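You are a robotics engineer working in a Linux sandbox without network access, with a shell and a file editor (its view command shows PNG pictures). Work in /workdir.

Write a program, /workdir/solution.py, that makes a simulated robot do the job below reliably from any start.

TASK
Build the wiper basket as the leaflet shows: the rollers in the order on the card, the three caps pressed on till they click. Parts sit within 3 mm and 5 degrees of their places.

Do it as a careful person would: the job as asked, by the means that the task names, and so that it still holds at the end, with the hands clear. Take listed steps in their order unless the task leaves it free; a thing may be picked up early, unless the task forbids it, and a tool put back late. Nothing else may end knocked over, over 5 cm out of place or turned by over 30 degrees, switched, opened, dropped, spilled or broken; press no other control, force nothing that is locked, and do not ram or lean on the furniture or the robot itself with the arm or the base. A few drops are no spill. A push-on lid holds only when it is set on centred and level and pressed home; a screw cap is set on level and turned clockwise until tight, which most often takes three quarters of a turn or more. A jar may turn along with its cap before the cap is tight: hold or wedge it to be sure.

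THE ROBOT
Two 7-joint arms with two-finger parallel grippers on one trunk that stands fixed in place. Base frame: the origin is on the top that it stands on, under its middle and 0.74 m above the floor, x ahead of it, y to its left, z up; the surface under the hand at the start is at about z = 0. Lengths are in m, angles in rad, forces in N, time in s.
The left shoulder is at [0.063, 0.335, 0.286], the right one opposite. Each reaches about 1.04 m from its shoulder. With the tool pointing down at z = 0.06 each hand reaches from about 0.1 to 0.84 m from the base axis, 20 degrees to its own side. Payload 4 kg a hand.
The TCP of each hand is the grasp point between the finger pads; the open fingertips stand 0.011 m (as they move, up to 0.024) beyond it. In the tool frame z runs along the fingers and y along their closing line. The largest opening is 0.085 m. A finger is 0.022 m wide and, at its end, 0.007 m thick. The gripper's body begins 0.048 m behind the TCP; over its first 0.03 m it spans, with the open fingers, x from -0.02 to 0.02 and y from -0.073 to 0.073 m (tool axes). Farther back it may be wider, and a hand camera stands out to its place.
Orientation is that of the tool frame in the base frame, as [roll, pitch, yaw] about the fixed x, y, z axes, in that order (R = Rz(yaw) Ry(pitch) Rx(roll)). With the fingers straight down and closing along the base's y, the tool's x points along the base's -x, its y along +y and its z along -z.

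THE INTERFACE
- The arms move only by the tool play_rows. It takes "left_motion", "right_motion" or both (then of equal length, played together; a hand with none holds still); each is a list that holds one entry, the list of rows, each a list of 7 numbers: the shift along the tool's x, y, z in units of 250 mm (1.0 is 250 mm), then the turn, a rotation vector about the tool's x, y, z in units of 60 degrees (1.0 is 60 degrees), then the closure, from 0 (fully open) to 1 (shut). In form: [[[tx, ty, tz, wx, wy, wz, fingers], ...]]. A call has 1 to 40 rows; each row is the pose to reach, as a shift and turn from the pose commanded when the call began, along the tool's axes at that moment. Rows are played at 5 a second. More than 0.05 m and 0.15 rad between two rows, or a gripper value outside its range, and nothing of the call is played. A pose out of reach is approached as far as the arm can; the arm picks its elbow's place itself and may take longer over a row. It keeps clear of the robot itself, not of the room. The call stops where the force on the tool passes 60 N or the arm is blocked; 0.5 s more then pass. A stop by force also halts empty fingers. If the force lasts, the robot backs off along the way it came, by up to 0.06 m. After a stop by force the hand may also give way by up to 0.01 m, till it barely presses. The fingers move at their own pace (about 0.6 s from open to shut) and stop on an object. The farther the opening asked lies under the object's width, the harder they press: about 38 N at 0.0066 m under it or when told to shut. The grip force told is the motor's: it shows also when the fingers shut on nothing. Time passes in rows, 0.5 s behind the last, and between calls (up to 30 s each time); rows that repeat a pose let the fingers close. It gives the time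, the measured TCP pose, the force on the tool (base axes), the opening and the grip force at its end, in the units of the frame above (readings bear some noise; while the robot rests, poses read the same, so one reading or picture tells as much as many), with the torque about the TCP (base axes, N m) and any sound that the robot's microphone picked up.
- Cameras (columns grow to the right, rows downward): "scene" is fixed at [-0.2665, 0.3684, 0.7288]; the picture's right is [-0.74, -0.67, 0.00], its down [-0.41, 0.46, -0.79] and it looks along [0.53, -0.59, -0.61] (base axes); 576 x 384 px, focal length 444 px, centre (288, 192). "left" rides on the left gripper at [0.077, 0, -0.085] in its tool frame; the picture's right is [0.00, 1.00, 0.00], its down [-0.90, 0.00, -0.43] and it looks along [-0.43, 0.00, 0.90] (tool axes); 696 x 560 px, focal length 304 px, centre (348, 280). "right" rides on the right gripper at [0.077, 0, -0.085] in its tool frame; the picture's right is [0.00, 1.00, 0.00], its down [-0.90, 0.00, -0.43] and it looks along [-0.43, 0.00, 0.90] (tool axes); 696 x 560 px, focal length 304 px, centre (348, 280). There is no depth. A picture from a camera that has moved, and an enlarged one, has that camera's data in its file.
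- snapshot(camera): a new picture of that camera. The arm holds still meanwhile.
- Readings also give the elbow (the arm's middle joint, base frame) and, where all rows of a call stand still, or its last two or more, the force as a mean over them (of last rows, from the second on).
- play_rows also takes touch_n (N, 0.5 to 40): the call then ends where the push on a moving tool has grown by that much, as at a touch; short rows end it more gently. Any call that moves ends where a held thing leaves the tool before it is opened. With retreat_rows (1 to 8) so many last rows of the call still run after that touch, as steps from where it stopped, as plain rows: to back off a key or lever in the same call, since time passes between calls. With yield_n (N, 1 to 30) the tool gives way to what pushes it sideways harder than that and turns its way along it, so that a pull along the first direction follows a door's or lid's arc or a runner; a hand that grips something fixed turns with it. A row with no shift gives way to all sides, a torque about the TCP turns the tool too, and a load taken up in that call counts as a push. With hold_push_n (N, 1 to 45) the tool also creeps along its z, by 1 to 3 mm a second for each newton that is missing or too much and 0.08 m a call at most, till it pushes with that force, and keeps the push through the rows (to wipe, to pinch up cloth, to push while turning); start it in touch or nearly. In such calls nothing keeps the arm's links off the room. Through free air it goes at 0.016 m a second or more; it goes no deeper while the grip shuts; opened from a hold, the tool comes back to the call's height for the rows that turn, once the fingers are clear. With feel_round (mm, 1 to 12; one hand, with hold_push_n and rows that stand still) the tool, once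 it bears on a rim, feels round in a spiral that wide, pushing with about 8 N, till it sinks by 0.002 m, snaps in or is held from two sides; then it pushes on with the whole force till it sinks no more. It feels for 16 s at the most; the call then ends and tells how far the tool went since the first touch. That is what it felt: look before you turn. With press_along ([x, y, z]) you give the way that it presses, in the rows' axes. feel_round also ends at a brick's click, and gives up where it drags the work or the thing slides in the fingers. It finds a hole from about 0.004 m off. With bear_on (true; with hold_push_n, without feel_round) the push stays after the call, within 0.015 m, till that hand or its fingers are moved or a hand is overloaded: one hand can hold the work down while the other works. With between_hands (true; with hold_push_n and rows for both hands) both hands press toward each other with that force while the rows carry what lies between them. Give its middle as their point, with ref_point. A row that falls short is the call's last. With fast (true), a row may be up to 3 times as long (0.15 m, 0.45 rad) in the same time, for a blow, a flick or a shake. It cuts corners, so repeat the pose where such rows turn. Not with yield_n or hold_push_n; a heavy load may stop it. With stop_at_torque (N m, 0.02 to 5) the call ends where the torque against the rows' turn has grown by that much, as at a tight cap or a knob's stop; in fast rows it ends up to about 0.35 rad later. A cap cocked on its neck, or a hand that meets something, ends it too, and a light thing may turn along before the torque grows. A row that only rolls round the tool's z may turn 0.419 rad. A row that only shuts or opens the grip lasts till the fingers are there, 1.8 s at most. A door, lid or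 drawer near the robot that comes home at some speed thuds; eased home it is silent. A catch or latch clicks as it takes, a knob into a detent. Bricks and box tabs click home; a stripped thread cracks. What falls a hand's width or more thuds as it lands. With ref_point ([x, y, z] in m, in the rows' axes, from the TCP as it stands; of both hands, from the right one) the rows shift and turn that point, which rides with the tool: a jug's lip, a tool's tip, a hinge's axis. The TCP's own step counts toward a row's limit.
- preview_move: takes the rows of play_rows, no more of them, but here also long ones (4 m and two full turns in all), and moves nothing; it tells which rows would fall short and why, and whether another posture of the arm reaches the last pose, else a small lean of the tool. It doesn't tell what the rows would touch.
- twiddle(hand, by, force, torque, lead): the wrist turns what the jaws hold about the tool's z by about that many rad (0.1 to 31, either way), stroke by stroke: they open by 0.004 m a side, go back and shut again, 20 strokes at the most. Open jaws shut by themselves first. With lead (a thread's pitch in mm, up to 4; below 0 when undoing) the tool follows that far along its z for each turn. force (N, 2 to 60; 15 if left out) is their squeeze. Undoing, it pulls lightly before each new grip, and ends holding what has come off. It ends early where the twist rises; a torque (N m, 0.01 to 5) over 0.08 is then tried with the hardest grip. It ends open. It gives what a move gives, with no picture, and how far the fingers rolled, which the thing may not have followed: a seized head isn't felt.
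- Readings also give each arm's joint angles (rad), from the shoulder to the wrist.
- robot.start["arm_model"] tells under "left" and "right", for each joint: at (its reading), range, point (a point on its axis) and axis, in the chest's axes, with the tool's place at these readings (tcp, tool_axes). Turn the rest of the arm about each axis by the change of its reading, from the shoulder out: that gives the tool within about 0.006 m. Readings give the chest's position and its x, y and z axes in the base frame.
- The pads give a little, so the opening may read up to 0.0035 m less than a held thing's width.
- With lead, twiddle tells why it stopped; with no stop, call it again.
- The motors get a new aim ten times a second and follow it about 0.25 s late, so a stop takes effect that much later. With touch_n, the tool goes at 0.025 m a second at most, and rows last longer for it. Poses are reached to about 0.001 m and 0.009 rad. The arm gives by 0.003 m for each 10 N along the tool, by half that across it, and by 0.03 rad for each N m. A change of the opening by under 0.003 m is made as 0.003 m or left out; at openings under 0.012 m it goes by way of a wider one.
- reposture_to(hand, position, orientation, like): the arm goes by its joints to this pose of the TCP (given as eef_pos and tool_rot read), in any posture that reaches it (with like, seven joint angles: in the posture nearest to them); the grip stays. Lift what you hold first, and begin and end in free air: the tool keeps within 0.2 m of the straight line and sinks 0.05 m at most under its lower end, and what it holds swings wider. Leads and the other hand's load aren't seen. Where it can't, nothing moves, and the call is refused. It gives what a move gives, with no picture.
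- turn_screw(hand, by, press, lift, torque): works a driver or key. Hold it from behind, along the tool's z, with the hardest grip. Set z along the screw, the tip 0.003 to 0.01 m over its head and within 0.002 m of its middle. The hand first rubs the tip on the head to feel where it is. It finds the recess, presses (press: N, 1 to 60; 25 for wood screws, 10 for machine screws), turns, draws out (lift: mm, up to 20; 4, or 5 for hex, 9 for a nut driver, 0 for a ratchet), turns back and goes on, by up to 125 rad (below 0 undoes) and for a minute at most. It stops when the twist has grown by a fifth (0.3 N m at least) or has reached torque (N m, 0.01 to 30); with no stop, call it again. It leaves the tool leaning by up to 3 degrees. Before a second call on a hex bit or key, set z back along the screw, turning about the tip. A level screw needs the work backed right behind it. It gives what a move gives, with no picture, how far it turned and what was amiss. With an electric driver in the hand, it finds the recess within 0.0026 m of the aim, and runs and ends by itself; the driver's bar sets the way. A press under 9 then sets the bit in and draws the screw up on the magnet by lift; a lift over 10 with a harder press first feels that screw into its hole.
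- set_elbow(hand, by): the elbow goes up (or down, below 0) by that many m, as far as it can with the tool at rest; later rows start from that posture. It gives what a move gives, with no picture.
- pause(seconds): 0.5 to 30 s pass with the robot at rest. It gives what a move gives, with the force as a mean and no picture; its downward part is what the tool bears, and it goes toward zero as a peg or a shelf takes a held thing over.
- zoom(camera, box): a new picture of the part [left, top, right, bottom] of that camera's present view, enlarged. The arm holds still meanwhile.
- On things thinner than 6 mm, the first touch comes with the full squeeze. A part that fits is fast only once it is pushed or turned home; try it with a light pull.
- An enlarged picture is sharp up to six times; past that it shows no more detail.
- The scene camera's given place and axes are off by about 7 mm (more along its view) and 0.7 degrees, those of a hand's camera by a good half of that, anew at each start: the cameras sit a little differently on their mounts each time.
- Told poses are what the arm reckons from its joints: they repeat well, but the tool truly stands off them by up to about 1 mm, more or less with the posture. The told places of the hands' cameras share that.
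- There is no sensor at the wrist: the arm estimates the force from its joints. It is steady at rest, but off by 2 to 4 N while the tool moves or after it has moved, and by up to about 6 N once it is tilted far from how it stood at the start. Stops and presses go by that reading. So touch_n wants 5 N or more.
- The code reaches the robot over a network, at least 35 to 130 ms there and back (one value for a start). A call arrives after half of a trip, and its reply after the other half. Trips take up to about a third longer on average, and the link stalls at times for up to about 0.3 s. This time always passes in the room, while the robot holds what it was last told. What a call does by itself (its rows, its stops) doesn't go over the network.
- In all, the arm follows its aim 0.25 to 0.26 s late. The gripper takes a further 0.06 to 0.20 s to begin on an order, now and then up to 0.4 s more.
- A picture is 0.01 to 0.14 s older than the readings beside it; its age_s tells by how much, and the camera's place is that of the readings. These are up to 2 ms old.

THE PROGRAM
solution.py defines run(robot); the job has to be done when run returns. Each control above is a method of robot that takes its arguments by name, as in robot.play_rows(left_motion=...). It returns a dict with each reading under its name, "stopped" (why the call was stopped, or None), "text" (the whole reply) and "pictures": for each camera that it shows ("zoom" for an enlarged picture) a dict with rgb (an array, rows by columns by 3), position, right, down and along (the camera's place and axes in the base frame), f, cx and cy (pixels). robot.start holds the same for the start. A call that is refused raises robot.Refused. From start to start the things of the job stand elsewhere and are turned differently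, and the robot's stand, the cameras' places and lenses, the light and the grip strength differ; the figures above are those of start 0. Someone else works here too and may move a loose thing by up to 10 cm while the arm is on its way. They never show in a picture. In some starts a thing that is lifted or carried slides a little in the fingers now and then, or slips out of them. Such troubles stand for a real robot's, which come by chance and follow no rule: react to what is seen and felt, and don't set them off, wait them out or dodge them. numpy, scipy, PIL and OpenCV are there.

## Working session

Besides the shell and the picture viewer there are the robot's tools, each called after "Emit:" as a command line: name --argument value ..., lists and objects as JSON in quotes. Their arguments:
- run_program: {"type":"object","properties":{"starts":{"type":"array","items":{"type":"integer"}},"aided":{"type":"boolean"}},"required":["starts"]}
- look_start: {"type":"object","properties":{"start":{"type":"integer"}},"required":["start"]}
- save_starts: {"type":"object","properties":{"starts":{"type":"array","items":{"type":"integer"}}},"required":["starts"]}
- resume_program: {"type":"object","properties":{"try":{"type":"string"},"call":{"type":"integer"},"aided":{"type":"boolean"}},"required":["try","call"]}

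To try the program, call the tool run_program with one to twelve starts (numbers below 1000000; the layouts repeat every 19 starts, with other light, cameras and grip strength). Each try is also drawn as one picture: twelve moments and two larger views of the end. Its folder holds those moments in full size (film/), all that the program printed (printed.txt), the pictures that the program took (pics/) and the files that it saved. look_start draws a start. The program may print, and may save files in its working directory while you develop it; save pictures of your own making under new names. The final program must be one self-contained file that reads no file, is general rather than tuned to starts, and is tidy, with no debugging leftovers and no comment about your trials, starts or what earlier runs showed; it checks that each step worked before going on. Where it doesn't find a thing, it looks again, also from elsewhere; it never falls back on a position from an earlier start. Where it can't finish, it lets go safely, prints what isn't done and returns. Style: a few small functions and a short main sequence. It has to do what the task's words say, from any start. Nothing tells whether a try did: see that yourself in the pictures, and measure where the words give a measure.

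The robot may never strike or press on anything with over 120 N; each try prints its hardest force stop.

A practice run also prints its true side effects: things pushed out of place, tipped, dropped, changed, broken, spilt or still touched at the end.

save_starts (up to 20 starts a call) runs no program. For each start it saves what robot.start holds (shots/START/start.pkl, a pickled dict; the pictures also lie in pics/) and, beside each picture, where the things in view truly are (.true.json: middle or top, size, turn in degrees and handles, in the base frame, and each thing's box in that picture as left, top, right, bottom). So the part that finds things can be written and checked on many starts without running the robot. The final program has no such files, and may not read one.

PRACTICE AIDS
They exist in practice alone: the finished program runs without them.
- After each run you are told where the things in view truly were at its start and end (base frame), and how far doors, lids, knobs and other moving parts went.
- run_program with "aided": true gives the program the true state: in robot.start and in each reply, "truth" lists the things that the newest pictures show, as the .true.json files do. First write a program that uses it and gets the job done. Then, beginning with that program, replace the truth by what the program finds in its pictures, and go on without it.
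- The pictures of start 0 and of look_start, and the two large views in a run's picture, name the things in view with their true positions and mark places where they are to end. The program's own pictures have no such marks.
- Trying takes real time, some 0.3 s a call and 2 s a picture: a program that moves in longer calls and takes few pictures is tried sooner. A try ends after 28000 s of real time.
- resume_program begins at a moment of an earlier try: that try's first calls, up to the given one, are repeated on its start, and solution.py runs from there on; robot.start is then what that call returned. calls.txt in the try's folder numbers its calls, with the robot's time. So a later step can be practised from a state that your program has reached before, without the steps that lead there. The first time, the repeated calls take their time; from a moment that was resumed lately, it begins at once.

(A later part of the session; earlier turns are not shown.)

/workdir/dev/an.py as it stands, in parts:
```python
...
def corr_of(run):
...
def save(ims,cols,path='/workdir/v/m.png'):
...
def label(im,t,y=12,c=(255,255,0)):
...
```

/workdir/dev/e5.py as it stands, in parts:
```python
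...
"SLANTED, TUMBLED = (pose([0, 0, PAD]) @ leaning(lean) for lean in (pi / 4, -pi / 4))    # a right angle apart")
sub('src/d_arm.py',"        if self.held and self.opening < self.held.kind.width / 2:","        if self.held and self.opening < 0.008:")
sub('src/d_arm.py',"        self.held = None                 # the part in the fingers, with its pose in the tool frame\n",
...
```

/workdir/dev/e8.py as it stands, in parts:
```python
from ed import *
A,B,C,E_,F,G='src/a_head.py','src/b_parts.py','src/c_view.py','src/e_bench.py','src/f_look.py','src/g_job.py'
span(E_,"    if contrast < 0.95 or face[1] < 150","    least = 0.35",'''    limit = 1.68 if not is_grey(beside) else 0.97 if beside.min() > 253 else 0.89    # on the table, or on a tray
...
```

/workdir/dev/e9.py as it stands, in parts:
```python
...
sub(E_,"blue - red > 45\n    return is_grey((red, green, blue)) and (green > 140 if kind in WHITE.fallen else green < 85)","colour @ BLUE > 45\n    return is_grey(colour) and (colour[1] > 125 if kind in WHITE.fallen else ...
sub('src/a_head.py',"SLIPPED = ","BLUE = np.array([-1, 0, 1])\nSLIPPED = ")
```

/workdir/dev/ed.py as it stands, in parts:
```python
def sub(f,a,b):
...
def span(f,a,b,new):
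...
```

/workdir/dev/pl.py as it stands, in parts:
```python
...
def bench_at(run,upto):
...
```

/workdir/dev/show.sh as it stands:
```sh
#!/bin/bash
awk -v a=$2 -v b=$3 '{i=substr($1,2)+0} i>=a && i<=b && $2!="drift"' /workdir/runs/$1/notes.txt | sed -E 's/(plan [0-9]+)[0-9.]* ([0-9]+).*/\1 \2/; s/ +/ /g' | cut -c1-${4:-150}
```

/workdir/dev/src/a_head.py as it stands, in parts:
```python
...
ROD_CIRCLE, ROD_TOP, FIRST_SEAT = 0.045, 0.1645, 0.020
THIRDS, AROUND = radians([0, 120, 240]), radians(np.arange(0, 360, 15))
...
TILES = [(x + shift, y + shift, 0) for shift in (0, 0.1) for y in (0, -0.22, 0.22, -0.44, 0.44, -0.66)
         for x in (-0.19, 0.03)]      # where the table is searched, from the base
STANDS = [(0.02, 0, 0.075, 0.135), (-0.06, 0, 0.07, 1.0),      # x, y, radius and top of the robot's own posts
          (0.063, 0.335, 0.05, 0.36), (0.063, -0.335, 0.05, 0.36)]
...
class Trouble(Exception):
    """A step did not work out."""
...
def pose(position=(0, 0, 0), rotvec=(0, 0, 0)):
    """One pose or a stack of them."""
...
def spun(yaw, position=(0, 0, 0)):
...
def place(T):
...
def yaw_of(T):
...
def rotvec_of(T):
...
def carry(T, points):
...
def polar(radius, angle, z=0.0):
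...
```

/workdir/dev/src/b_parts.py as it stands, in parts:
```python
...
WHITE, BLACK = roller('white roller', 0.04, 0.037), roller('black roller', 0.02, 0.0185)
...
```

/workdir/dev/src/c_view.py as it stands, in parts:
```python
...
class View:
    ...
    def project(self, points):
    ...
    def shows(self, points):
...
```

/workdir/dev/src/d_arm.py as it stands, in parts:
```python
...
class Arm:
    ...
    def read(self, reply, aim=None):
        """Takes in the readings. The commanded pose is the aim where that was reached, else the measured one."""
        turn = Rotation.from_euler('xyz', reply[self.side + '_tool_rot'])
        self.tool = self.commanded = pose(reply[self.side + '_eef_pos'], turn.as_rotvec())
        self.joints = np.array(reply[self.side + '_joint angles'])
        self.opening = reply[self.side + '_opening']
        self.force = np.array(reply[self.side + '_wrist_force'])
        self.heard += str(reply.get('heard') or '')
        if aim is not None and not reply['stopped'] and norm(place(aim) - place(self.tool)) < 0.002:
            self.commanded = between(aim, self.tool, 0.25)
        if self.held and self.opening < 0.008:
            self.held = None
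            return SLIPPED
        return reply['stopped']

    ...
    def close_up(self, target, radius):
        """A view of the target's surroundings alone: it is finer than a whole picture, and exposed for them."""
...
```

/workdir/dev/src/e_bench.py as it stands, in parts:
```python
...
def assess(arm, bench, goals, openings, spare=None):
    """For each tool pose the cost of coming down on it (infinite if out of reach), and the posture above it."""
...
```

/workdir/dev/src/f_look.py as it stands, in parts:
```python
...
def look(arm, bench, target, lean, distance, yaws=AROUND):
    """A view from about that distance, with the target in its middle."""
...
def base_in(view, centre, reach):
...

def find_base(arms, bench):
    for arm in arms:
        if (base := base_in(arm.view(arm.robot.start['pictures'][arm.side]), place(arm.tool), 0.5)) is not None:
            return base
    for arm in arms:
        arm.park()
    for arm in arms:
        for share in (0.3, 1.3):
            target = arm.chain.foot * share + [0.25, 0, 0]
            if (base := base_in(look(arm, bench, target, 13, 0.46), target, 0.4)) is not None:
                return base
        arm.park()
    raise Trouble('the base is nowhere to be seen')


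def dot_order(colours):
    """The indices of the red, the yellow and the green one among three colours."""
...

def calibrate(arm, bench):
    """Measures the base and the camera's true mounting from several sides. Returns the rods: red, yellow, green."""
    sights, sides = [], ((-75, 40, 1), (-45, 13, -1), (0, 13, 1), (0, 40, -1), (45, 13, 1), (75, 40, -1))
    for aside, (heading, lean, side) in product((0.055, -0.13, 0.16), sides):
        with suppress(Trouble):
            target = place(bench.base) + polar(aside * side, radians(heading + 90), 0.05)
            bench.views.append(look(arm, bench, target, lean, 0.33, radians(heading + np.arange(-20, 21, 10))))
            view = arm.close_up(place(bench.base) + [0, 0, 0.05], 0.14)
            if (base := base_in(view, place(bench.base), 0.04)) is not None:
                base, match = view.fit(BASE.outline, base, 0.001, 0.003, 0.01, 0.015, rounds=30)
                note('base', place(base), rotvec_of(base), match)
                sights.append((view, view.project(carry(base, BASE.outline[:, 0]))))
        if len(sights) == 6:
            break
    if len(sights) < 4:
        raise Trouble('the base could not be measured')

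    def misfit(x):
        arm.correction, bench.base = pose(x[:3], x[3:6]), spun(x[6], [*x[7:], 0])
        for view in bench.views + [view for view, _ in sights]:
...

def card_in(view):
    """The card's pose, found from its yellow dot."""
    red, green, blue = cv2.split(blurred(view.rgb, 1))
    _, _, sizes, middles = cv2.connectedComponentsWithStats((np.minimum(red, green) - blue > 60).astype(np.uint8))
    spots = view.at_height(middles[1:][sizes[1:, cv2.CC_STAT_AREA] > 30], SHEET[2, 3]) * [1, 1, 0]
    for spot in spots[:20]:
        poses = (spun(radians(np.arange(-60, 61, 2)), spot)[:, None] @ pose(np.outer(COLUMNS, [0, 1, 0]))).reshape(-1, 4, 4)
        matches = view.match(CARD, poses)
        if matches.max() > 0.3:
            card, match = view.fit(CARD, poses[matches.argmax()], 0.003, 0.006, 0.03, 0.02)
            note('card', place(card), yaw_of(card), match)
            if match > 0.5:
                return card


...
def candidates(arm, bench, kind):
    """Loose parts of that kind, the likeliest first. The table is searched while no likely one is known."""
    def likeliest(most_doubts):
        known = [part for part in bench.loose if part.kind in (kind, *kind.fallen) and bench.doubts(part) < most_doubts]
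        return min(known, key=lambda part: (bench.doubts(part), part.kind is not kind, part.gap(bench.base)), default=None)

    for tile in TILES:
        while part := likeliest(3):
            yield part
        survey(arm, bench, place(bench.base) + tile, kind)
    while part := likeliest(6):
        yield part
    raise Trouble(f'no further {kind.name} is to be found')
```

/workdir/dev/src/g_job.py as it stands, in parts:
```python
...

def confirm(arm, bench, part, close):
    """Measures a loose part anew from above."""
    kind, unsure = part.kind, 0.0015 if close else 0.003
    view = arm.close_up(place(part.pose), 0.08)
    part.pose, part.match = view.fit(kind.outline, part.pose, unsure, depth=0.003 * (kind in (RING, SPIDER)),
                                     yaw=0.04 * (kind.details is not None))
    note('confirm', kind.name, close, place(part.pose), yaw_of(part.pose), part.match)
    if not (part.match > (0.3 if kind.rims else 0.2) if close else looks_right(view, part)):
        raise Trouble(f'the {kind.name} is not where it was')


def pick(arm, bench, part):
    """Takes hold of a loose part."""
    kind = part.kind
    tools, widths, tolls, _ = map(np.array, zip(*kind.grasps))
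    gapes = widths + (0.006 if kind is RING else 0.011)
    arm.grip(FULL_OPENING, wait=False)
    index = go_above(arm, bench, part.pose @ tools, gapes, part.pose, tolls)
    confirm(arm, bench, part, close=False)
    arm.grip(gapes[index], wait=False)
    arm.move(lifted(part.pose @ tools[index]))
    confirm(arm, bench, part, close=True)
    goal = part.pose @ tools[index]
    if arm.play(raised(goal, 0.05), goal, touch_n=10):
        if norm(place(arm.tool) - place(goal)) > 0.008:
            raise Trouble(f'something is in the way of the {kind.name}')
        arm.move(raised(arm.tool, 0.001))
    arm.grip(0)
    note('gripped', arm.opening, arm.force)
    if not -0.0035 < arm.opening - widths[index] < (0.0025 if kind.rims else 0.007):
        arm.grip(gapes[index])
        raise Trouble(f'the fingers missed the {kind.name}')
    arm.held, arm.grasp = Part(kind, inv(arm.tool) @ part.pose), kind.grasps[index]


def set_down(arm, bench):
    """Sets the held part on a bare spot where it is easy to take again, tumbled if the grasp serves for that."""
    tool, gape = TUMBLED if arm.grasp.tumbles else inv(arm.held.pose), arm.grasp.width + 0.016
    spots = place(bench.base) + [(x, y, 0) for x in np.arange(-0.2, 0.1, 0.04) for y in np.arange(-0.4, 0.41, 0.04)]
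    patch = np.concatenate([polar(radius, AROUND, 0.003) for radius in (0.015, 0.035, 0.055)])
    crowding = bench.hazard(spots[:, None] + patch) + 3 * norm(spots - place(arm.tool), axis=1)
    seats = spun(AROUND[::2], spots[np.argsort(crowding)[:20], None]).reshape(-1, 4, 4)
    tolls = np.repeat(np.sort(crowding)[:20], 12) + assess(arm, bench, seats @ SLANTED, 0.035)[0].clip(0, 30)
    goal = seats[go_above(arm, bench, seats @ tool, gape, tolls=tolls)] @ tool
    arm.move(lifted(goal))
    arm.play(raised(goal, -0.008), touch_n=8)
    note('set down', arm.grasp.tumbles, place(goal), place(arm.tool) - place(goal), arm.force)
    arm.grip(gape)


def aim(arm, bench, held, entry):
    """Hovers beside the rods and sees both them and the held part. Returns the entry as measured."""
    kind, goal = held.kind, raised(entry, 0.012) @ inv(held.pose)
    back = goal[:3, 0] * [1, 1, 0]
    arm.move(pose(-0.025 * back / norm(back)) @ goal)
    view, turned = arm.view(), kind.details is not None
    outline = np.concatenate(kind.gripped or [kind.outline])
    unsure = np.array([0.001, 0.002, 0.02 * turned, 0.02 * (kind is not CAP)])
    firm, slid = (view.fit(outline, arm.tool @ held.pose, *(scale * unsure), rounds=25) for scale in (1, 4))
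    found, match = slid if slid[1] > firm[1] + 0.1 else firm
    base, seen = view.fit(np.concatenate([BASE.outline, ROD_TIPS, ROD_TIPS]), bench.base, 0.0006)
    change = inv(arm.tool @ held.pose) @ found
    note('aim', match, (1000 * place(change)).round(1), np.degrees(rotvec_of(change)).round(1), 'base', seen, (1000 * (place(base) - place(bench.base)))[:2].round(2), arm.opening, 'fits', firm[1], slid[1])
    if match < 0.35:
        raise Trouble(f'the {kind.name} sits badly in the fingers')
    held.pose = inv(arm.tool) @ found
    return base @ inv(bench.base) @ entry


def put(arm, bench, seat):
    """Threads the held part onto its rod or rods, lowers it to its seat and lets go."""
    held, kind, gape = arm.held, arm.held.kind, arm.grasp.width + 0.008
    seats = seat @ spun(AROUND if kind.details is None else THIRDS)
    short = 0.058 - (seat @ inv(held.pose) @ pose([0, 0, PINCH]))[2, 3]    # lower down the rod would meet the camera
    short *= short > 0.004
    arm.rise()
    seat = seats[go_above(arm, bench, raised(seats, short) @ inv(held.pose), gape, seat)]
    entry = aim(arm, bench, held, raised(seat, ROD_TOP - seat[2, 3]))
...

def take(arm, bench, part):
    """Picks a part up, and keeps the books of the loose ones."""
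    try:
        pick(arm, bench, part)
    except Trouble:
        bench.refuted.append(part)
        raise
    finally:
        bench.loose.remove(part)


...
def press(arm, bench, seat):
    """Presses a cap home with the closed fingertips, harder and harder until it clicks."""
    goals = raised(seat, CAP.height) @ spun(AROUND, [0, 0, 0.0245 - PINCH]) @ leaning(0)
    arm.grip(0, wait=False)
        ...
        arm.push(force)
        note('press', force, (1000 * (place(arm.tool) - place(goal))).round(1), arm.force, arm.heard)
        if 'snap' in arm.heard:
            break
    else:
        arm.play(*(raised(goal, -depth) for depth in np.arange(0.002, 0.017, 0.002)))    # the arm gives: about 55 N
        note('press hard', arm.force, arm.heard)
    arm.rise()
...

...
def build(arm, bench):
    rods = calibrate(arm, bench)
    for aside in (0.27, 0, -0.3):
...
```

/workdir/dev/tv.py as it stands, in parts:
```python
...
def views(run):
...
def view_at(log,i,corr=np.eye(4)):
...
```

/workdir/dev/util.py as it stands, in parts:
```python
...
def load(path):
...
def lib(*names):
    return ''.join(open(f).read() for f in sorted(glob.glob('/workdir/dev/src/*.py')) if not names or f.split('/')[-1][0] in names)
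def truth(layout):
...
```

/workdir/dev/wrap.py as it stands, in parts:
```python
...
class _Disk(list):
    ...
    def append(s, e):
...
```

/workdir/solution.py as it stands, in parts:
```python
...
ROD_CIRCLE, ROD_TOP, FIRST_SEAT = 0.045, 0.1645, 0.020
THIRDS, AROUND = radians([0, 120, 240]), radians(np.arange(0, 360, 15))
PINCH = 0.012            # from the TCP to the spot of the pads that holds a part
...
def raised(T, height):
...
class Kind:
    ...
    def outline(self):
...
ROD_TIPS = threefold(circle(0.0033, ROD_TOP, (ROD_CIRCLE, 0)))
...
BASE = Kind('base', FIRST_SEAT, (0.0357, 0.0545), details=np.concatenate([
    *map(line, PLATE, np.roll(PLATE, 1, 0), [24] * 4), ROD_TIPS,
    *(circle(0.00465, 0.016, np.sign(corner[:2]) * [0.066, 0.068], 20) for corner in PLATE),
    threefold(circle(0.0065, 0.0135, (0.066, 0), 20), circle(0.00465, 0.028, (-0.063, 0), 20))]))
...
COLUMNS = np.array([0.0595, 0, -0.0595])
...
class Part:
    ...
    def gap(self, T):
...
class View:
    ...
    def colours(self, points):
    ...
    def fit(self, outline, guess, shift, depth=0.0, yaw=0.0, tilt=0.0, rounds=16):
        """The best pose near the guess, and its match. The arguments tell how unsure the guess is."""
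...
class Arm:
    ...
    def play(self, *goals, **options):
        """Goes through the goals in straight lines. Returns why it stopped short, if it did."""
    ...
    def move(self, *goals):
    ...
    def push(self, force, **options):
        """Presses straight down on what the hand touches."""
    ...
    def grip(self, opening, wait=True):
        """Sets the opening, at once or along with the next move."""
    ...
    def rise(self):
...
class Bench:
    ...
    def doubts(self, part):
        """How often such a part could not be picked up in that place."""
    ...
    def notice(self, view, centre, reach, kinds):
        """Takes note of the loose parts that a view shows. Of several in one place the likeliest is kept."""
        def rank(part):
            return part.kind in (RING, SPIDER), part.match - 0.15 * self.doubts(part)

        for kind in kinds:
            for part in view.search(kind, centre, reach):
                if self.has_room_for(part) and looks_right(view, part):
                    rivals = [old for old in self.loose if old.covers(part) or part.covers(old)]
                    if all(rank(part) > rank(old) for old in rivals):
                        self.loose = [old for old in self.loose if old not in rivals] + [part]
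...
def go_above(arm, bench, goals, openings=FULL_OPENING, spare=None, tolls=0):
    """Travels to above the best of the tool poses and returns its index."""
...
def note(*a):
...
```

View /workdir/runs/018_start204/film.png

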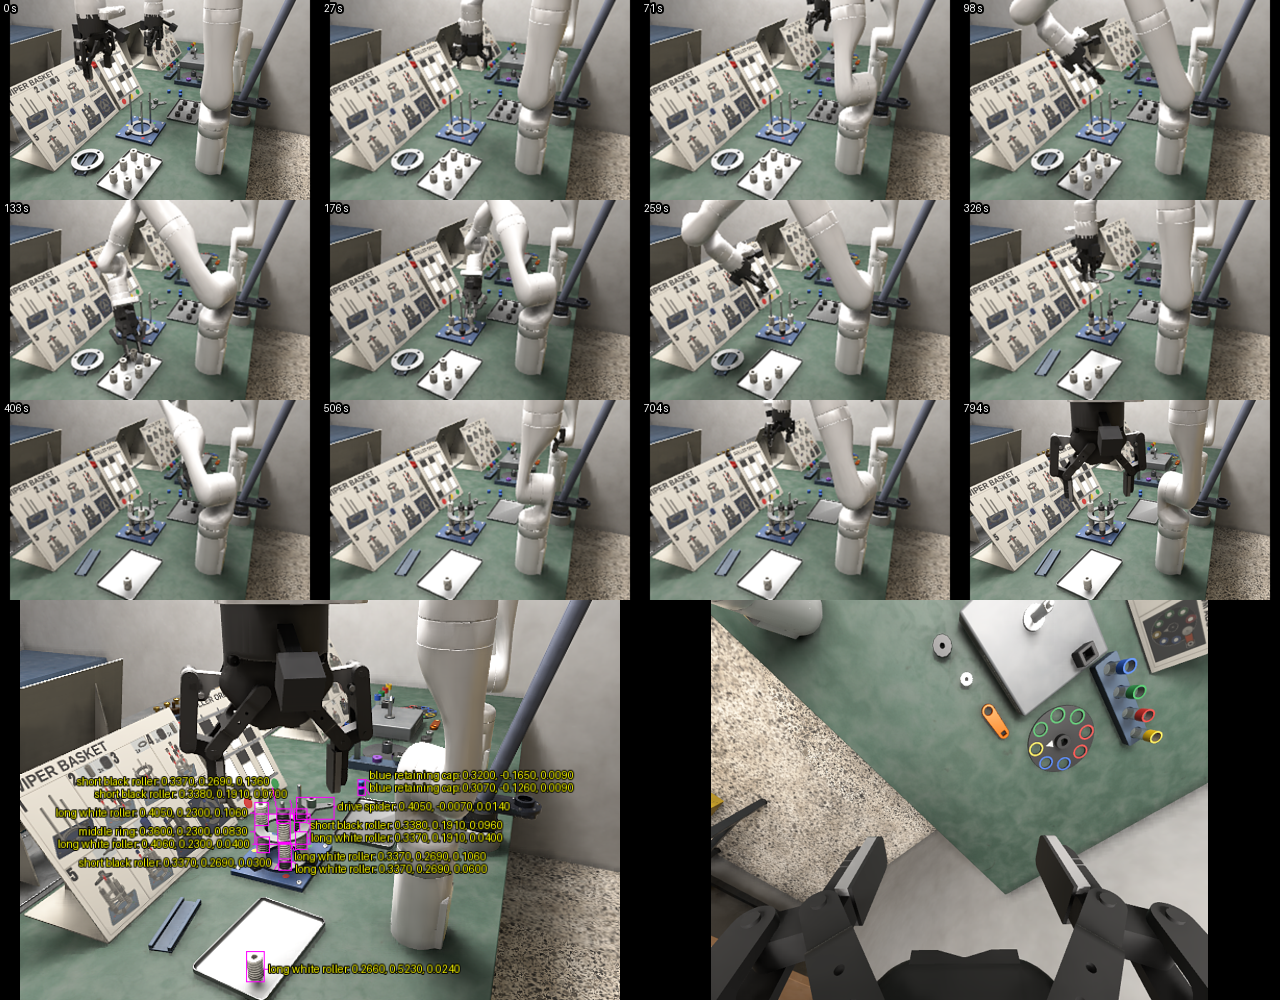

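```bash
cd /workdir/dev; cat a12.py; ./show.sh 018_start204 250 270; cat > t.py <<'E'
from a12 import *
run='../runs/018_start204'
log=load(run); corr,base=corr_of(run); out=[]
for i in range(0,len(log)):
    if log[i][0] in('snapshot',) and log[i][1]['camera']=='left':
        v=view_at(log,i,corr); P=np.array([[0.04,0.02,0.05]]); p=v.project(P)
        if v.shows(P)[0]>0 and 60<p[0,0]<640 and 60<p[0,1]<500: print(i,p.round(),place(v.camera).round(3))
E
python3 t.py
```

```text
from an import *
def cu(log,i,corr=np.eye(4)):
    p=log[i][2]["pictures"]["zoom"]; w=log[0][2]["pictures"][log[i][1]["camera"]]; step=max(1,p["f"]/w["f"]/1.5)
    q={**p,'rgb':cv2.resize(p['rgb'],None,fx=1/step,fy=1/step,interpolation=cv2.INTER_AREA),**{k:p[k]/step for k in('f','cx','cy')}}
    v=View(q,corr); s=log[i][1]['camera']; v.tool,v.r=state(log,i,s)
    for b in hand_blocks(v.r[s+'_opening'])[:5]: v.hide(carry(v.tool,b))
    return v
if __name__=='__main__':
  ims=[]
  for run in sorted(glob.glob('../runs/010*')):
    log=load(run)
    for n in notes(run):
        if ' hover ' in n:
            v=cu(log,idx(n)); x=nums(n.split('[',2)[2]); ims.append(label(label(crop(v,x[:3],55,170),f'{run[-2:]}:{idx(n)} y{x[3]:.0f} t{x[4]:.0f}'),f'z{x[2]}',165))
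  save(ims,8)
[250] confirm black roller False [ 0.2046 -0.0442 0.004 ] 0.0 0.6338
[252] confirm black roller True [ 0.2041 -0.0445 0.004 ] 0.0 0.4616
[254] gripped 0.0227 [-1.4 0.3 0.4]
[255] EVENT play_rows 488.6 thud stopped in row 6 (left hand): the held thing left the tool; the commanded pose is now the measured o
[255] TROUBLE the part slipped from the fingers
[255] plan 0 10
[258] loose wr(267,523)0.61 c(319,-166)0.75 c(307,-128)0.74 c(378,-147)0.71 s(395,-3)0.79 br(80,50)0.55 wr(336,-25)0.55
[258] plan 161 37
[258] plan 170 12
[258] plan 169 36
[258] plan 174 11
[258] plan 173 35
[258] plan 172 60
[258] TROUBLE out of reach
[258] plan 1 20
[262] loose wr(267,523)0.61 c(319,-166)0.75 c(307,-128)0.74 c(378,-147)0.71 wr(336,-25)0.55 s(394,-4)0.81 br(80,48)0.58
[262] plan 166 13
[262] plan 165 37
[262] plan 174 12
[262] plan 173 36
[262] plan 179 11
[262] plan 178 35
[262] TROUBLE out of reach
[262] plan 4 8
[266] loose wr(267,523)0.61 c(319,-166)0.75 c(307,-128)0.74 c(378,-147)0.71 wr(336,-25)0.55 s(394,-4)0.81 br(79,51)0.75
[266] plan 162 37
[266] plan 170 12
[266] plan 169 36
[266] plan 174 11
[266] plan 173 35
[266] plan 172 60
[266] TROUBLE out of reach
[266] plan 5 18
[270] loose wr(267,523)0.61 c(319,-166)0.75 c(307,-128)0.74 c(378,-147)0.71 wr(336,-25)0.55 s(394,-4)0.81 br(79,49)0.62
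[270] plan 0 22
30 [[555. 354.]] [0.365 0.18  0.456]
33 [[375. 442.]] [ 0.366 -0.12   0.457]
119 [[303. 144.]] [0.114 0.071 0.417]
186 [[529.  60.]] [0.345 0.298 0.343]
204 [[595.  74.]] [0.412 0.26  0.342]
257 [[326. 138.]] [0.125 0.002 0.418]
261 [[388. 281.]] [ 0.125 -0.028  0.417]
265 [[310. 291.]] [0.035 0.128 0.417]
269 [[381. 261.]] [ 0.08  -0.038  0.418]
272 [[528. 341.]] [0.299 0.142 0.418]
278 [[430. 340.]] [ 0.216 -0.068  0.418]
316 [[173. 352.]] [0.271 0.201 0.417]
348 [[323. 314.]] [0.103 0.135 0.418]
352 [[381. 262.]] [ 0.08  -0.039  0.417]
355 [[385. 291.]] [ 0.143 -0.015  0.418]
```

```bash
cd /workdir/dev; cat > t.py <<'E'
from a12 import *
run='../runs/018_start204'
log=load(run); corr,base=corr_of(run); out=[]
for i in (269,265,348,272,278,33):
    v=view_at(log,i,corr); img=v.rgb.copy()
    S=3
    big=cv2.resize(img,None,fx=S,fy=S,interpolation=cv2.INTER_CUBIC)
    def draw(P,c):
        p=((v.project(P)+.5)*S).round().astype(np.int32); cv2.polylines(big,[p],True,c,1)
    A=np.linspace(0,2*pi,40)
    draw(polar(.05,A,0),(255,0,0))
    for z in (.11,): draw(np.array([[.085,.025,z],[.085,-.025,z],[-.11,-.025,z],[-.11,.025,z]]),(255,255,0))
    c=((v.project(np.array([[.02,.0,.06]]))[0]+.5)*S).astype(int); h=320
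    big=cv2.copyMakeBorder(big,h,h,h,h,0); out.append(label(cv2.resize(big[c[1]:c[1]+2*h,c[0]:c[0]+2*h],(480,480),interpolation=cv2.INTER_AREA),str(i)))
save(out,3)
E
python3 t.py
```

```text
(no output)
```

View /workdir/v/m.png

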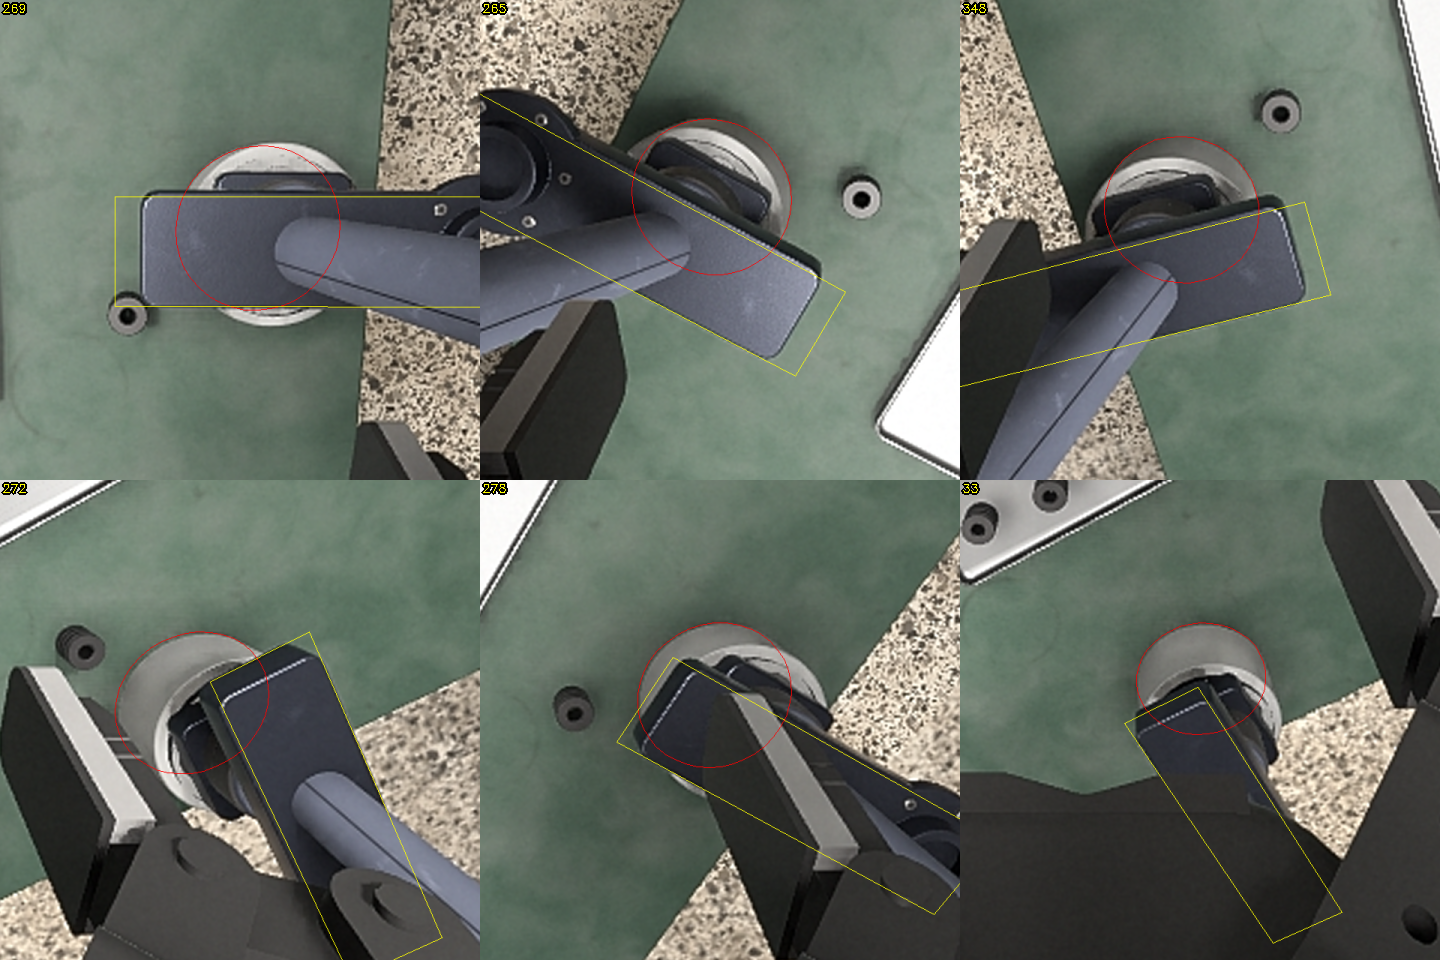

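```bash
cd /workdir/dev; cat an.py | head -20; cat ed.py; cat > t.py <<'E'
from pl import *
import an
log,b,arm=bench_at('../runs/018_start204',258)
def top(kind,T,n=6):
    tools,w,tolls,tum=map(np.array,zip(*kind.grasps)); c=assess(arm,b,T@tools,w+.011,T)[0]; return ' '.join('%d:%.0f'%(k,c[k]) for k in np.argsort(c+tolls)[:n])
for S in (list(STANDS),[(0,0,.052,.15),(.048,0,.036,.125),*STANDS[1:]]):
    STANDS[:]=S
    for p in ((.08,.05),(.11,0),(.08,-.05),(.03,.09),(.1,.08)): print(p,top(BLACK,pose([*p,0.004])))
E
python3 t.py
```

```text
from tv import *
import re
def notes(run): return open(run+'/notes.txt').read().split('\n')
def nums(s): return np.array([float(x) for x in re.findall(r'-?\d+\.?\d*(?:e-?\d+)?',s)])
def corr_of(run):
    for n in notes(run):
        if 'calibration' in n:
            x=nums(n.split('calibration')[1])[:9]; return pose(x[:3],x[3:6]), spun(x[6],[*x[7:],0])
def idx(n): return int(n[1:n.index(']')])
def save(ims,cols,path='/workdir/v/m.png'):
    h=max(i.shape[0] for i in ims); w=max(i.shape[1] for i in ims); rows=-(-len(ims)//cols)
    M=np.zeros((rows*h,cols*w,3),np.uint8)
    for k,i in enumerate(ims): M[k//cols*h:k//cols*h+i.shape[0],k%cols*w:k%cols*w+i.shape[1]]=i
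    cv2.imwrite(path,M[...,::-1])
def label(im,t,y=12,c=(255,255,0)):
    im=np.ascontiguousarray(im); cv2.putText(im,t,(2,y),0,.4,(0,0,0),3); cv2.putText(im,t,(2,y),0,.4,c); return im
def sub(f,a,b):
    s=open(f).read(); assert s.count(a)==1,(f,a,s.count(a)); open(f,'w').write(s.replace(a,b))
def span(f,a,b,new):
    s=open(f).read(); i=s.index(a); j=s.index(b,i) if b else len(s); open(f,'w').write(s[:i]+new+s[j:])
(0.08, 0.05) 37:163 12:171 36:171 11:175 35:175 60:173
(0.11, 0) 12:6 36:5 60:10 11:40 13:41 35:39
(0.08, -0.05) 10:152 9:154 34:151 33:153 11:160 58:152
(0.03, 0.09) 11:191 10:191 9:193 8:194 35:192 36:192
(0.1, 0.08) 11:3 12:3 36:3 37:4 35:4 59:6
(0.08, 0.05) 37:42 59:44 12:143 11:146 36:143 60:145
(0.11, 0) 12:2 11:2 13:3 10:4 36:1 35:1
(0.08, -0.05) 10:5 9:7 34:5 33:7 58:6 57:7
(0.03, 0.09) 36:156 11:168 59:161 35:169 10:191 9:193
(0.1, 0.08) 10:1 11:2 12:3 35:2 36:2 34:4
```

```bash
cd /workdir/dev; cp -r src src_018; cat > t.py <<'E'
from ed import *
span('src/a_head.py','STANDS = ','BLUE = ','''STANDS = [(0, 0, 0.052, 0.15), (0.048, 0, 0.036, 0.125), (-0.06, 0, 0.07, 1.0),     # the robot's own posts:
          (0.063, 0.335, 0.05, 0.36), (0.063, -0.335, 0.05, 0.36)]                  # x, y, radius and top
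''')
sub('src/d_arm.py',"        self.force = np.array(reply[self.side + '_wrist_force'])\n","")
f='src/f_look.py'
sub(f,"""                base, match = view.fit(BASE.outline, base, 0.001, 0.003, 0.01, 0.015, rounds=30)
                note('base', place(base), rotvec_of(base), match)
""","""                base = view.fit(BASE.outline, base, 0.001, 0.003, 0.01, 0.015, rounds=30)[0]
                note('base', place(base), rotvec_of(base))
""")
span(f,"def calibrate(","def card_in",'''def sight_base(arm, bench):
    """Views of the base from several sides, each with the pixels of the base's outline."""
    sights, sides = [], ((-75, 40, 1), (-45, 13, -1), (0, 13, 1), (0, 40, -1), (45, 13, 1), (75, 40, -1))
    for aside, (heading, lean, side) in product((0.055, -0.13, 0.16), sides):
        with suppress(Trouble):
            target = place(bench.base) + polar(aside * side, radians(heading + 90), 0.05)
            bench.views.append(look(arm, bench, target, lean, 0.33, radians(heading + np.arange(-20, 21, 10))))
            view = arm.close_up(place(bench.base) + [0, 0, 0.05], 0.14)
            if (base := base_in(view, place(bench.base), 0.04)) is not None:
                base = view.fit(BASE.outline, base, 0.001, 0.003, 0.01, 0.015, rounds=30)[0]
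                note('base', place(base), rotvec_of(base))
                sights.append((view, view.project(carry(base, BASE.outline[:, 0]))))
        if len(sights) == 6:
            break
    if len(sights) < 4:
        raise Trouble('the base could not be measured')
    return sights


def calibrate(arm, bench, sights):
    """Settles the base's pose and the camera's true mounting, so that all sights agree."""
    def adopt(x):
        arm.correction, bench.base = pose(x[:3], x[3:6]), spun(x[6], [*x[7:], 0])
        for view in bench.views + [view for view, _ in sights]:
            view.camera = view.told @ arm.correction

    def misfit(x):
        adopt(x)
        return np.ravel([view.project(carry(bench.base, BASE.outline[:, 0])) - pixels for view, pixels in sights])

    guess = np.r_[np.zeros(6), yaw_of(bench.base), place(bench.base)[:2]]
    adopt(least_squares(misfit, guess, loss='soft_l1', f_scale=0.3, x_scale=0.001).x)
    note('calibration', np.r_[place(arm.correction), rotvec_of(arm.correction), yaw_of(bench.base), place(bench.base)[:2]])


def find_rods(arm, bench):
    """The poses of the red, the yellow and the green rod."""
    sights = sight_base(arm, bench)
    calibrate(arm, bench, sights)
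    dots = carry(bench.base, polar(0.066, THIRDS, 0.0135))
    order = dot_order(np.median([view.colours(dots) for view, _ in sights], 0))
    return [bench.base @ pose(polar(ROD_CIRCLE, THIRDS[k])) for k in order]


''')
sub(f,"""        poses = (spun(radians(np.arange(-60, 61, 2)), spot)[:, None] @ pose(np.outer(COLUMNS, [0, 1, 0]))).reshape(-1, 4, 4)
""","""        turns = spun(radians(np.arange(-60, 61, 2)), spot)
        poses = (turns[:, None] @ pose(np.outer(COLUMNS, [0, 1, 0]))).reshape(-1, 4, 4)
""")
span(f,"    def likeliest(","    for tile in TILES",'''    def rank(part):
        return bench.doubts(part), part.kind is not kind, part.gap(bench.base)

    def likeliest(most_doubts):
        known = [part for part in bench.loose if part.kind in (kind, *kind.fallen) and bench.doubts(part) < most_doubts]
        return min(known, key=rank, default=None)

''')
sub(f,"def find_base(arms, bench):\n","def find_base(arms, bench):\n    \"\"\"The base's rough pose, from the first pictures or else from further looks.\"\"\"\n")
f='src/g_job.py'
sub(f,"rods = calibrate(arm, bench)","rods = find_rods(arm, bench)")
sub(f,"note('gripped', arm.opening, arm.force)","note('gripped', arm.opening)")
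sub(f,"place(arm.tool) - place(goal), arm.force)","place(arm.tool) - place(goal))")
sub(f,".round(1), arm.force, arm.heard)",".round(1), arm.heard)")
sub(f,"note('press hard', arm.force, arm.heard)","note('press hard', arm.heard)")
span(f,"    base, seen = view.fit","    if match < 0.35","""    base = view.fit(np.concatenate([BASE.outline, ROD_TIPS, ROD_TIPS]), bench.base, 0.0006)[0]
    note('aim', match, (1000 * place(inv(arm.tool @ held.pose) @ found)).round(1), np.degrees(rotvec_of(inv(arm.tool @ held.pose) @ found)).round(1), 'base', (1000 * (place(base) - place(bench.base)))[:2].round(2), arm.opening, 'fits', firm[1], slid[1])
""")
sub(f,"    with suppress(Trouble):\n        if arms[0].held:","    with suppress(Trouble, robot.Refused):\n        if arms[0].held:")
E
python3 t.py; cat > final.py <<'E'
import glob,re
s=''.join(open(f).read() for f in sorted(glob.glob('/workdir/dev/src/*.py')))
s=''.join(l for l in s.splitlines(True) if not l.lstrip().startswith('note('))
s=re.sub(r'\n+(# -{20,} .*)\n+',r'\n\n\n\1\n\n',s).rstrip()+'\n'
open('/workdir/solution.py','w').write(s)
compile(s,'s','exec')
print(len(s.splitlines()),'lines; long:',[i+1 for i,l in enumerate(s.splitlines()) if len(l)>120], 'note' , [l for l in s.splitlines() if 'note(' in l])
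E
python3 final.py; python3 -m pyflakes ../solution.py; python3 -m pycodestyle --max-line-length=120 ../solution.py | head; python3 - <<'E'
import ast,collections
t=ast.parse(open('/workdir/solution.py').read())
st=collections.Counter(); ld=collections.Counter()
for n in ast.walk(t):
    if isinstance(n,ast.Name): (ld if isinstance(n.ctx,ast.Load) else st)[n.id]+=1
    if isinstance(n,ast.Attribute): (ld if isinstance(n.ctx,ast.Load) else st)[n.attr]+=1
    if isinstance(n,(ast.FunctionDef,ast.ClassDef)): st[n.name]+=1
    if isinstance(n,ast.alias): st[n.asname or n.name]+=1
print('never read',[k for k in st if not ld[k]])
import builtins
for f in ast.walk(t):
    if isinstance(f,ast.FunctionDef):
        s={n.id for n in ast.walk(f) if isinstance(n,ast.Name) and isinstance(n.ctx,ast.Store)}|{a.arg for a in f.args.args}; l={n.id for n in ast.walk(f) if isinstance(n,ast.Name) and isinstance(n.ctx,ast.Load)}
        if s-l-{'_'}: print(f.name,s-l)
        if f.end_lineno-f.lineno>24: print('long',f.name,f.end_lineno-f.lineno)
E
```

```text
1028 lines; long: [] note []
never read ['run', '__init__', '_']
confirm {'bench'}
long put 29
python3.13: No module named pyflakes
python3.13: No module named pycodestyle
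```

```bash
cd /workdir/dev; cat > t.py <<'E'
from ed import *
f='src/g_job.py'
sub(f,"def confirm(arm, bench, part, close):","def confirm(arm, part, close):")
sub(f,"confirm(arm, bench, part, close=False)","confirm(arm, part, close=False)")
sub(f,"confirm(arm, bench, part, close=True)","confirm(arm, part, close=True)")
span(f,"def put(","def take(",'''def lower(arm, entry, seat, short):
    """Threads the held part on and lowers it to that much short of its seat. Returns whether it was felt to land."""
    held, landed = arm.held, seat[2, 3] + short + 0.005
    lowest = raised(entry, seat[2, 3] - ROD_TOP + (short or -0.006)) @ inv(held.pose)

    def foot():
        return (arm.tool @ held.pose)[2, 3]

    arm.move(raised(entry, 0.004) @ inv(held.pose))
    touched = arm.play(lowest, touch_n=12)
    note('lowered', (1000 * (place(arm.tool @ held.pose) - place(seat))).round(1), short, bool(touched))
    if arm.held and foot() > landed:
        arm.push(10, feel_round=3)
        note('felt', (1000 * (place(arm.tool @ held.pose) - place(seat))).round(1))
        touched = arm.play(pose((place(arm.tool) - place(lowest)) * [1, 1, 0]) @ lowest, touch_n=15)
        note('lowered', (1000 * (place(arm.tool @ held.pose) - place(seat))).round(1), short, bool(touched))
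    if foot() > (landed if arm.held else ROD_TOP - 0.005):
        raise Trouble(f'the {held.kind.name} did not go down to its seat')
    return bool(touched and arm.held)


def put(arm, bench, seat):
    """Carries the held part to its seat and lets go. Where the landing was not felt, a picture has to show it."""
    held, kind, gape = arm.held, arm.held.kind, arm.grasp.width + 0.008
    seats = seat @ spun(AROUND if kind.details is None else THIRDS)
    short = 0.058 - (seat @ inv(held.pose) @ pose([0, 0, PINCH]))[2, 3]    # lower down the rod would meet the camera
    short *= short > 0.004
    arm.rise()
    seat = seats[go_above(arm, bench, raised(seats, short) @ inv(held.pose), gape, seat)]
    entry = aim(arm, bench, held, raised(seat, ROD_TOP - seat[2, 3]))
    felt = lower(arm, entry, seat, short)
    arm.grip(gape)
    with suppress(Trouble):
        arm.rise()
    if not felt:
        match = arm.close_up(place(seat), 0.08).fit(kind.outline, seat, 0.0007)[1]
        note('seated', match)
        if match < 0.25:
            raise Trouble(f'the {kind.name} is not to be seen on its seat')
    bench.built.append(Part(kind, seat))


''')
E
python3 t.py; python3 final.py; diff <(cat src_018/*.py | grep -v "^\s*note(") ../solution.py | grep -c '^[<>]'; cp ../solution.py final_019.py
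```

```text
1034 lines; long: [] note []
86
```

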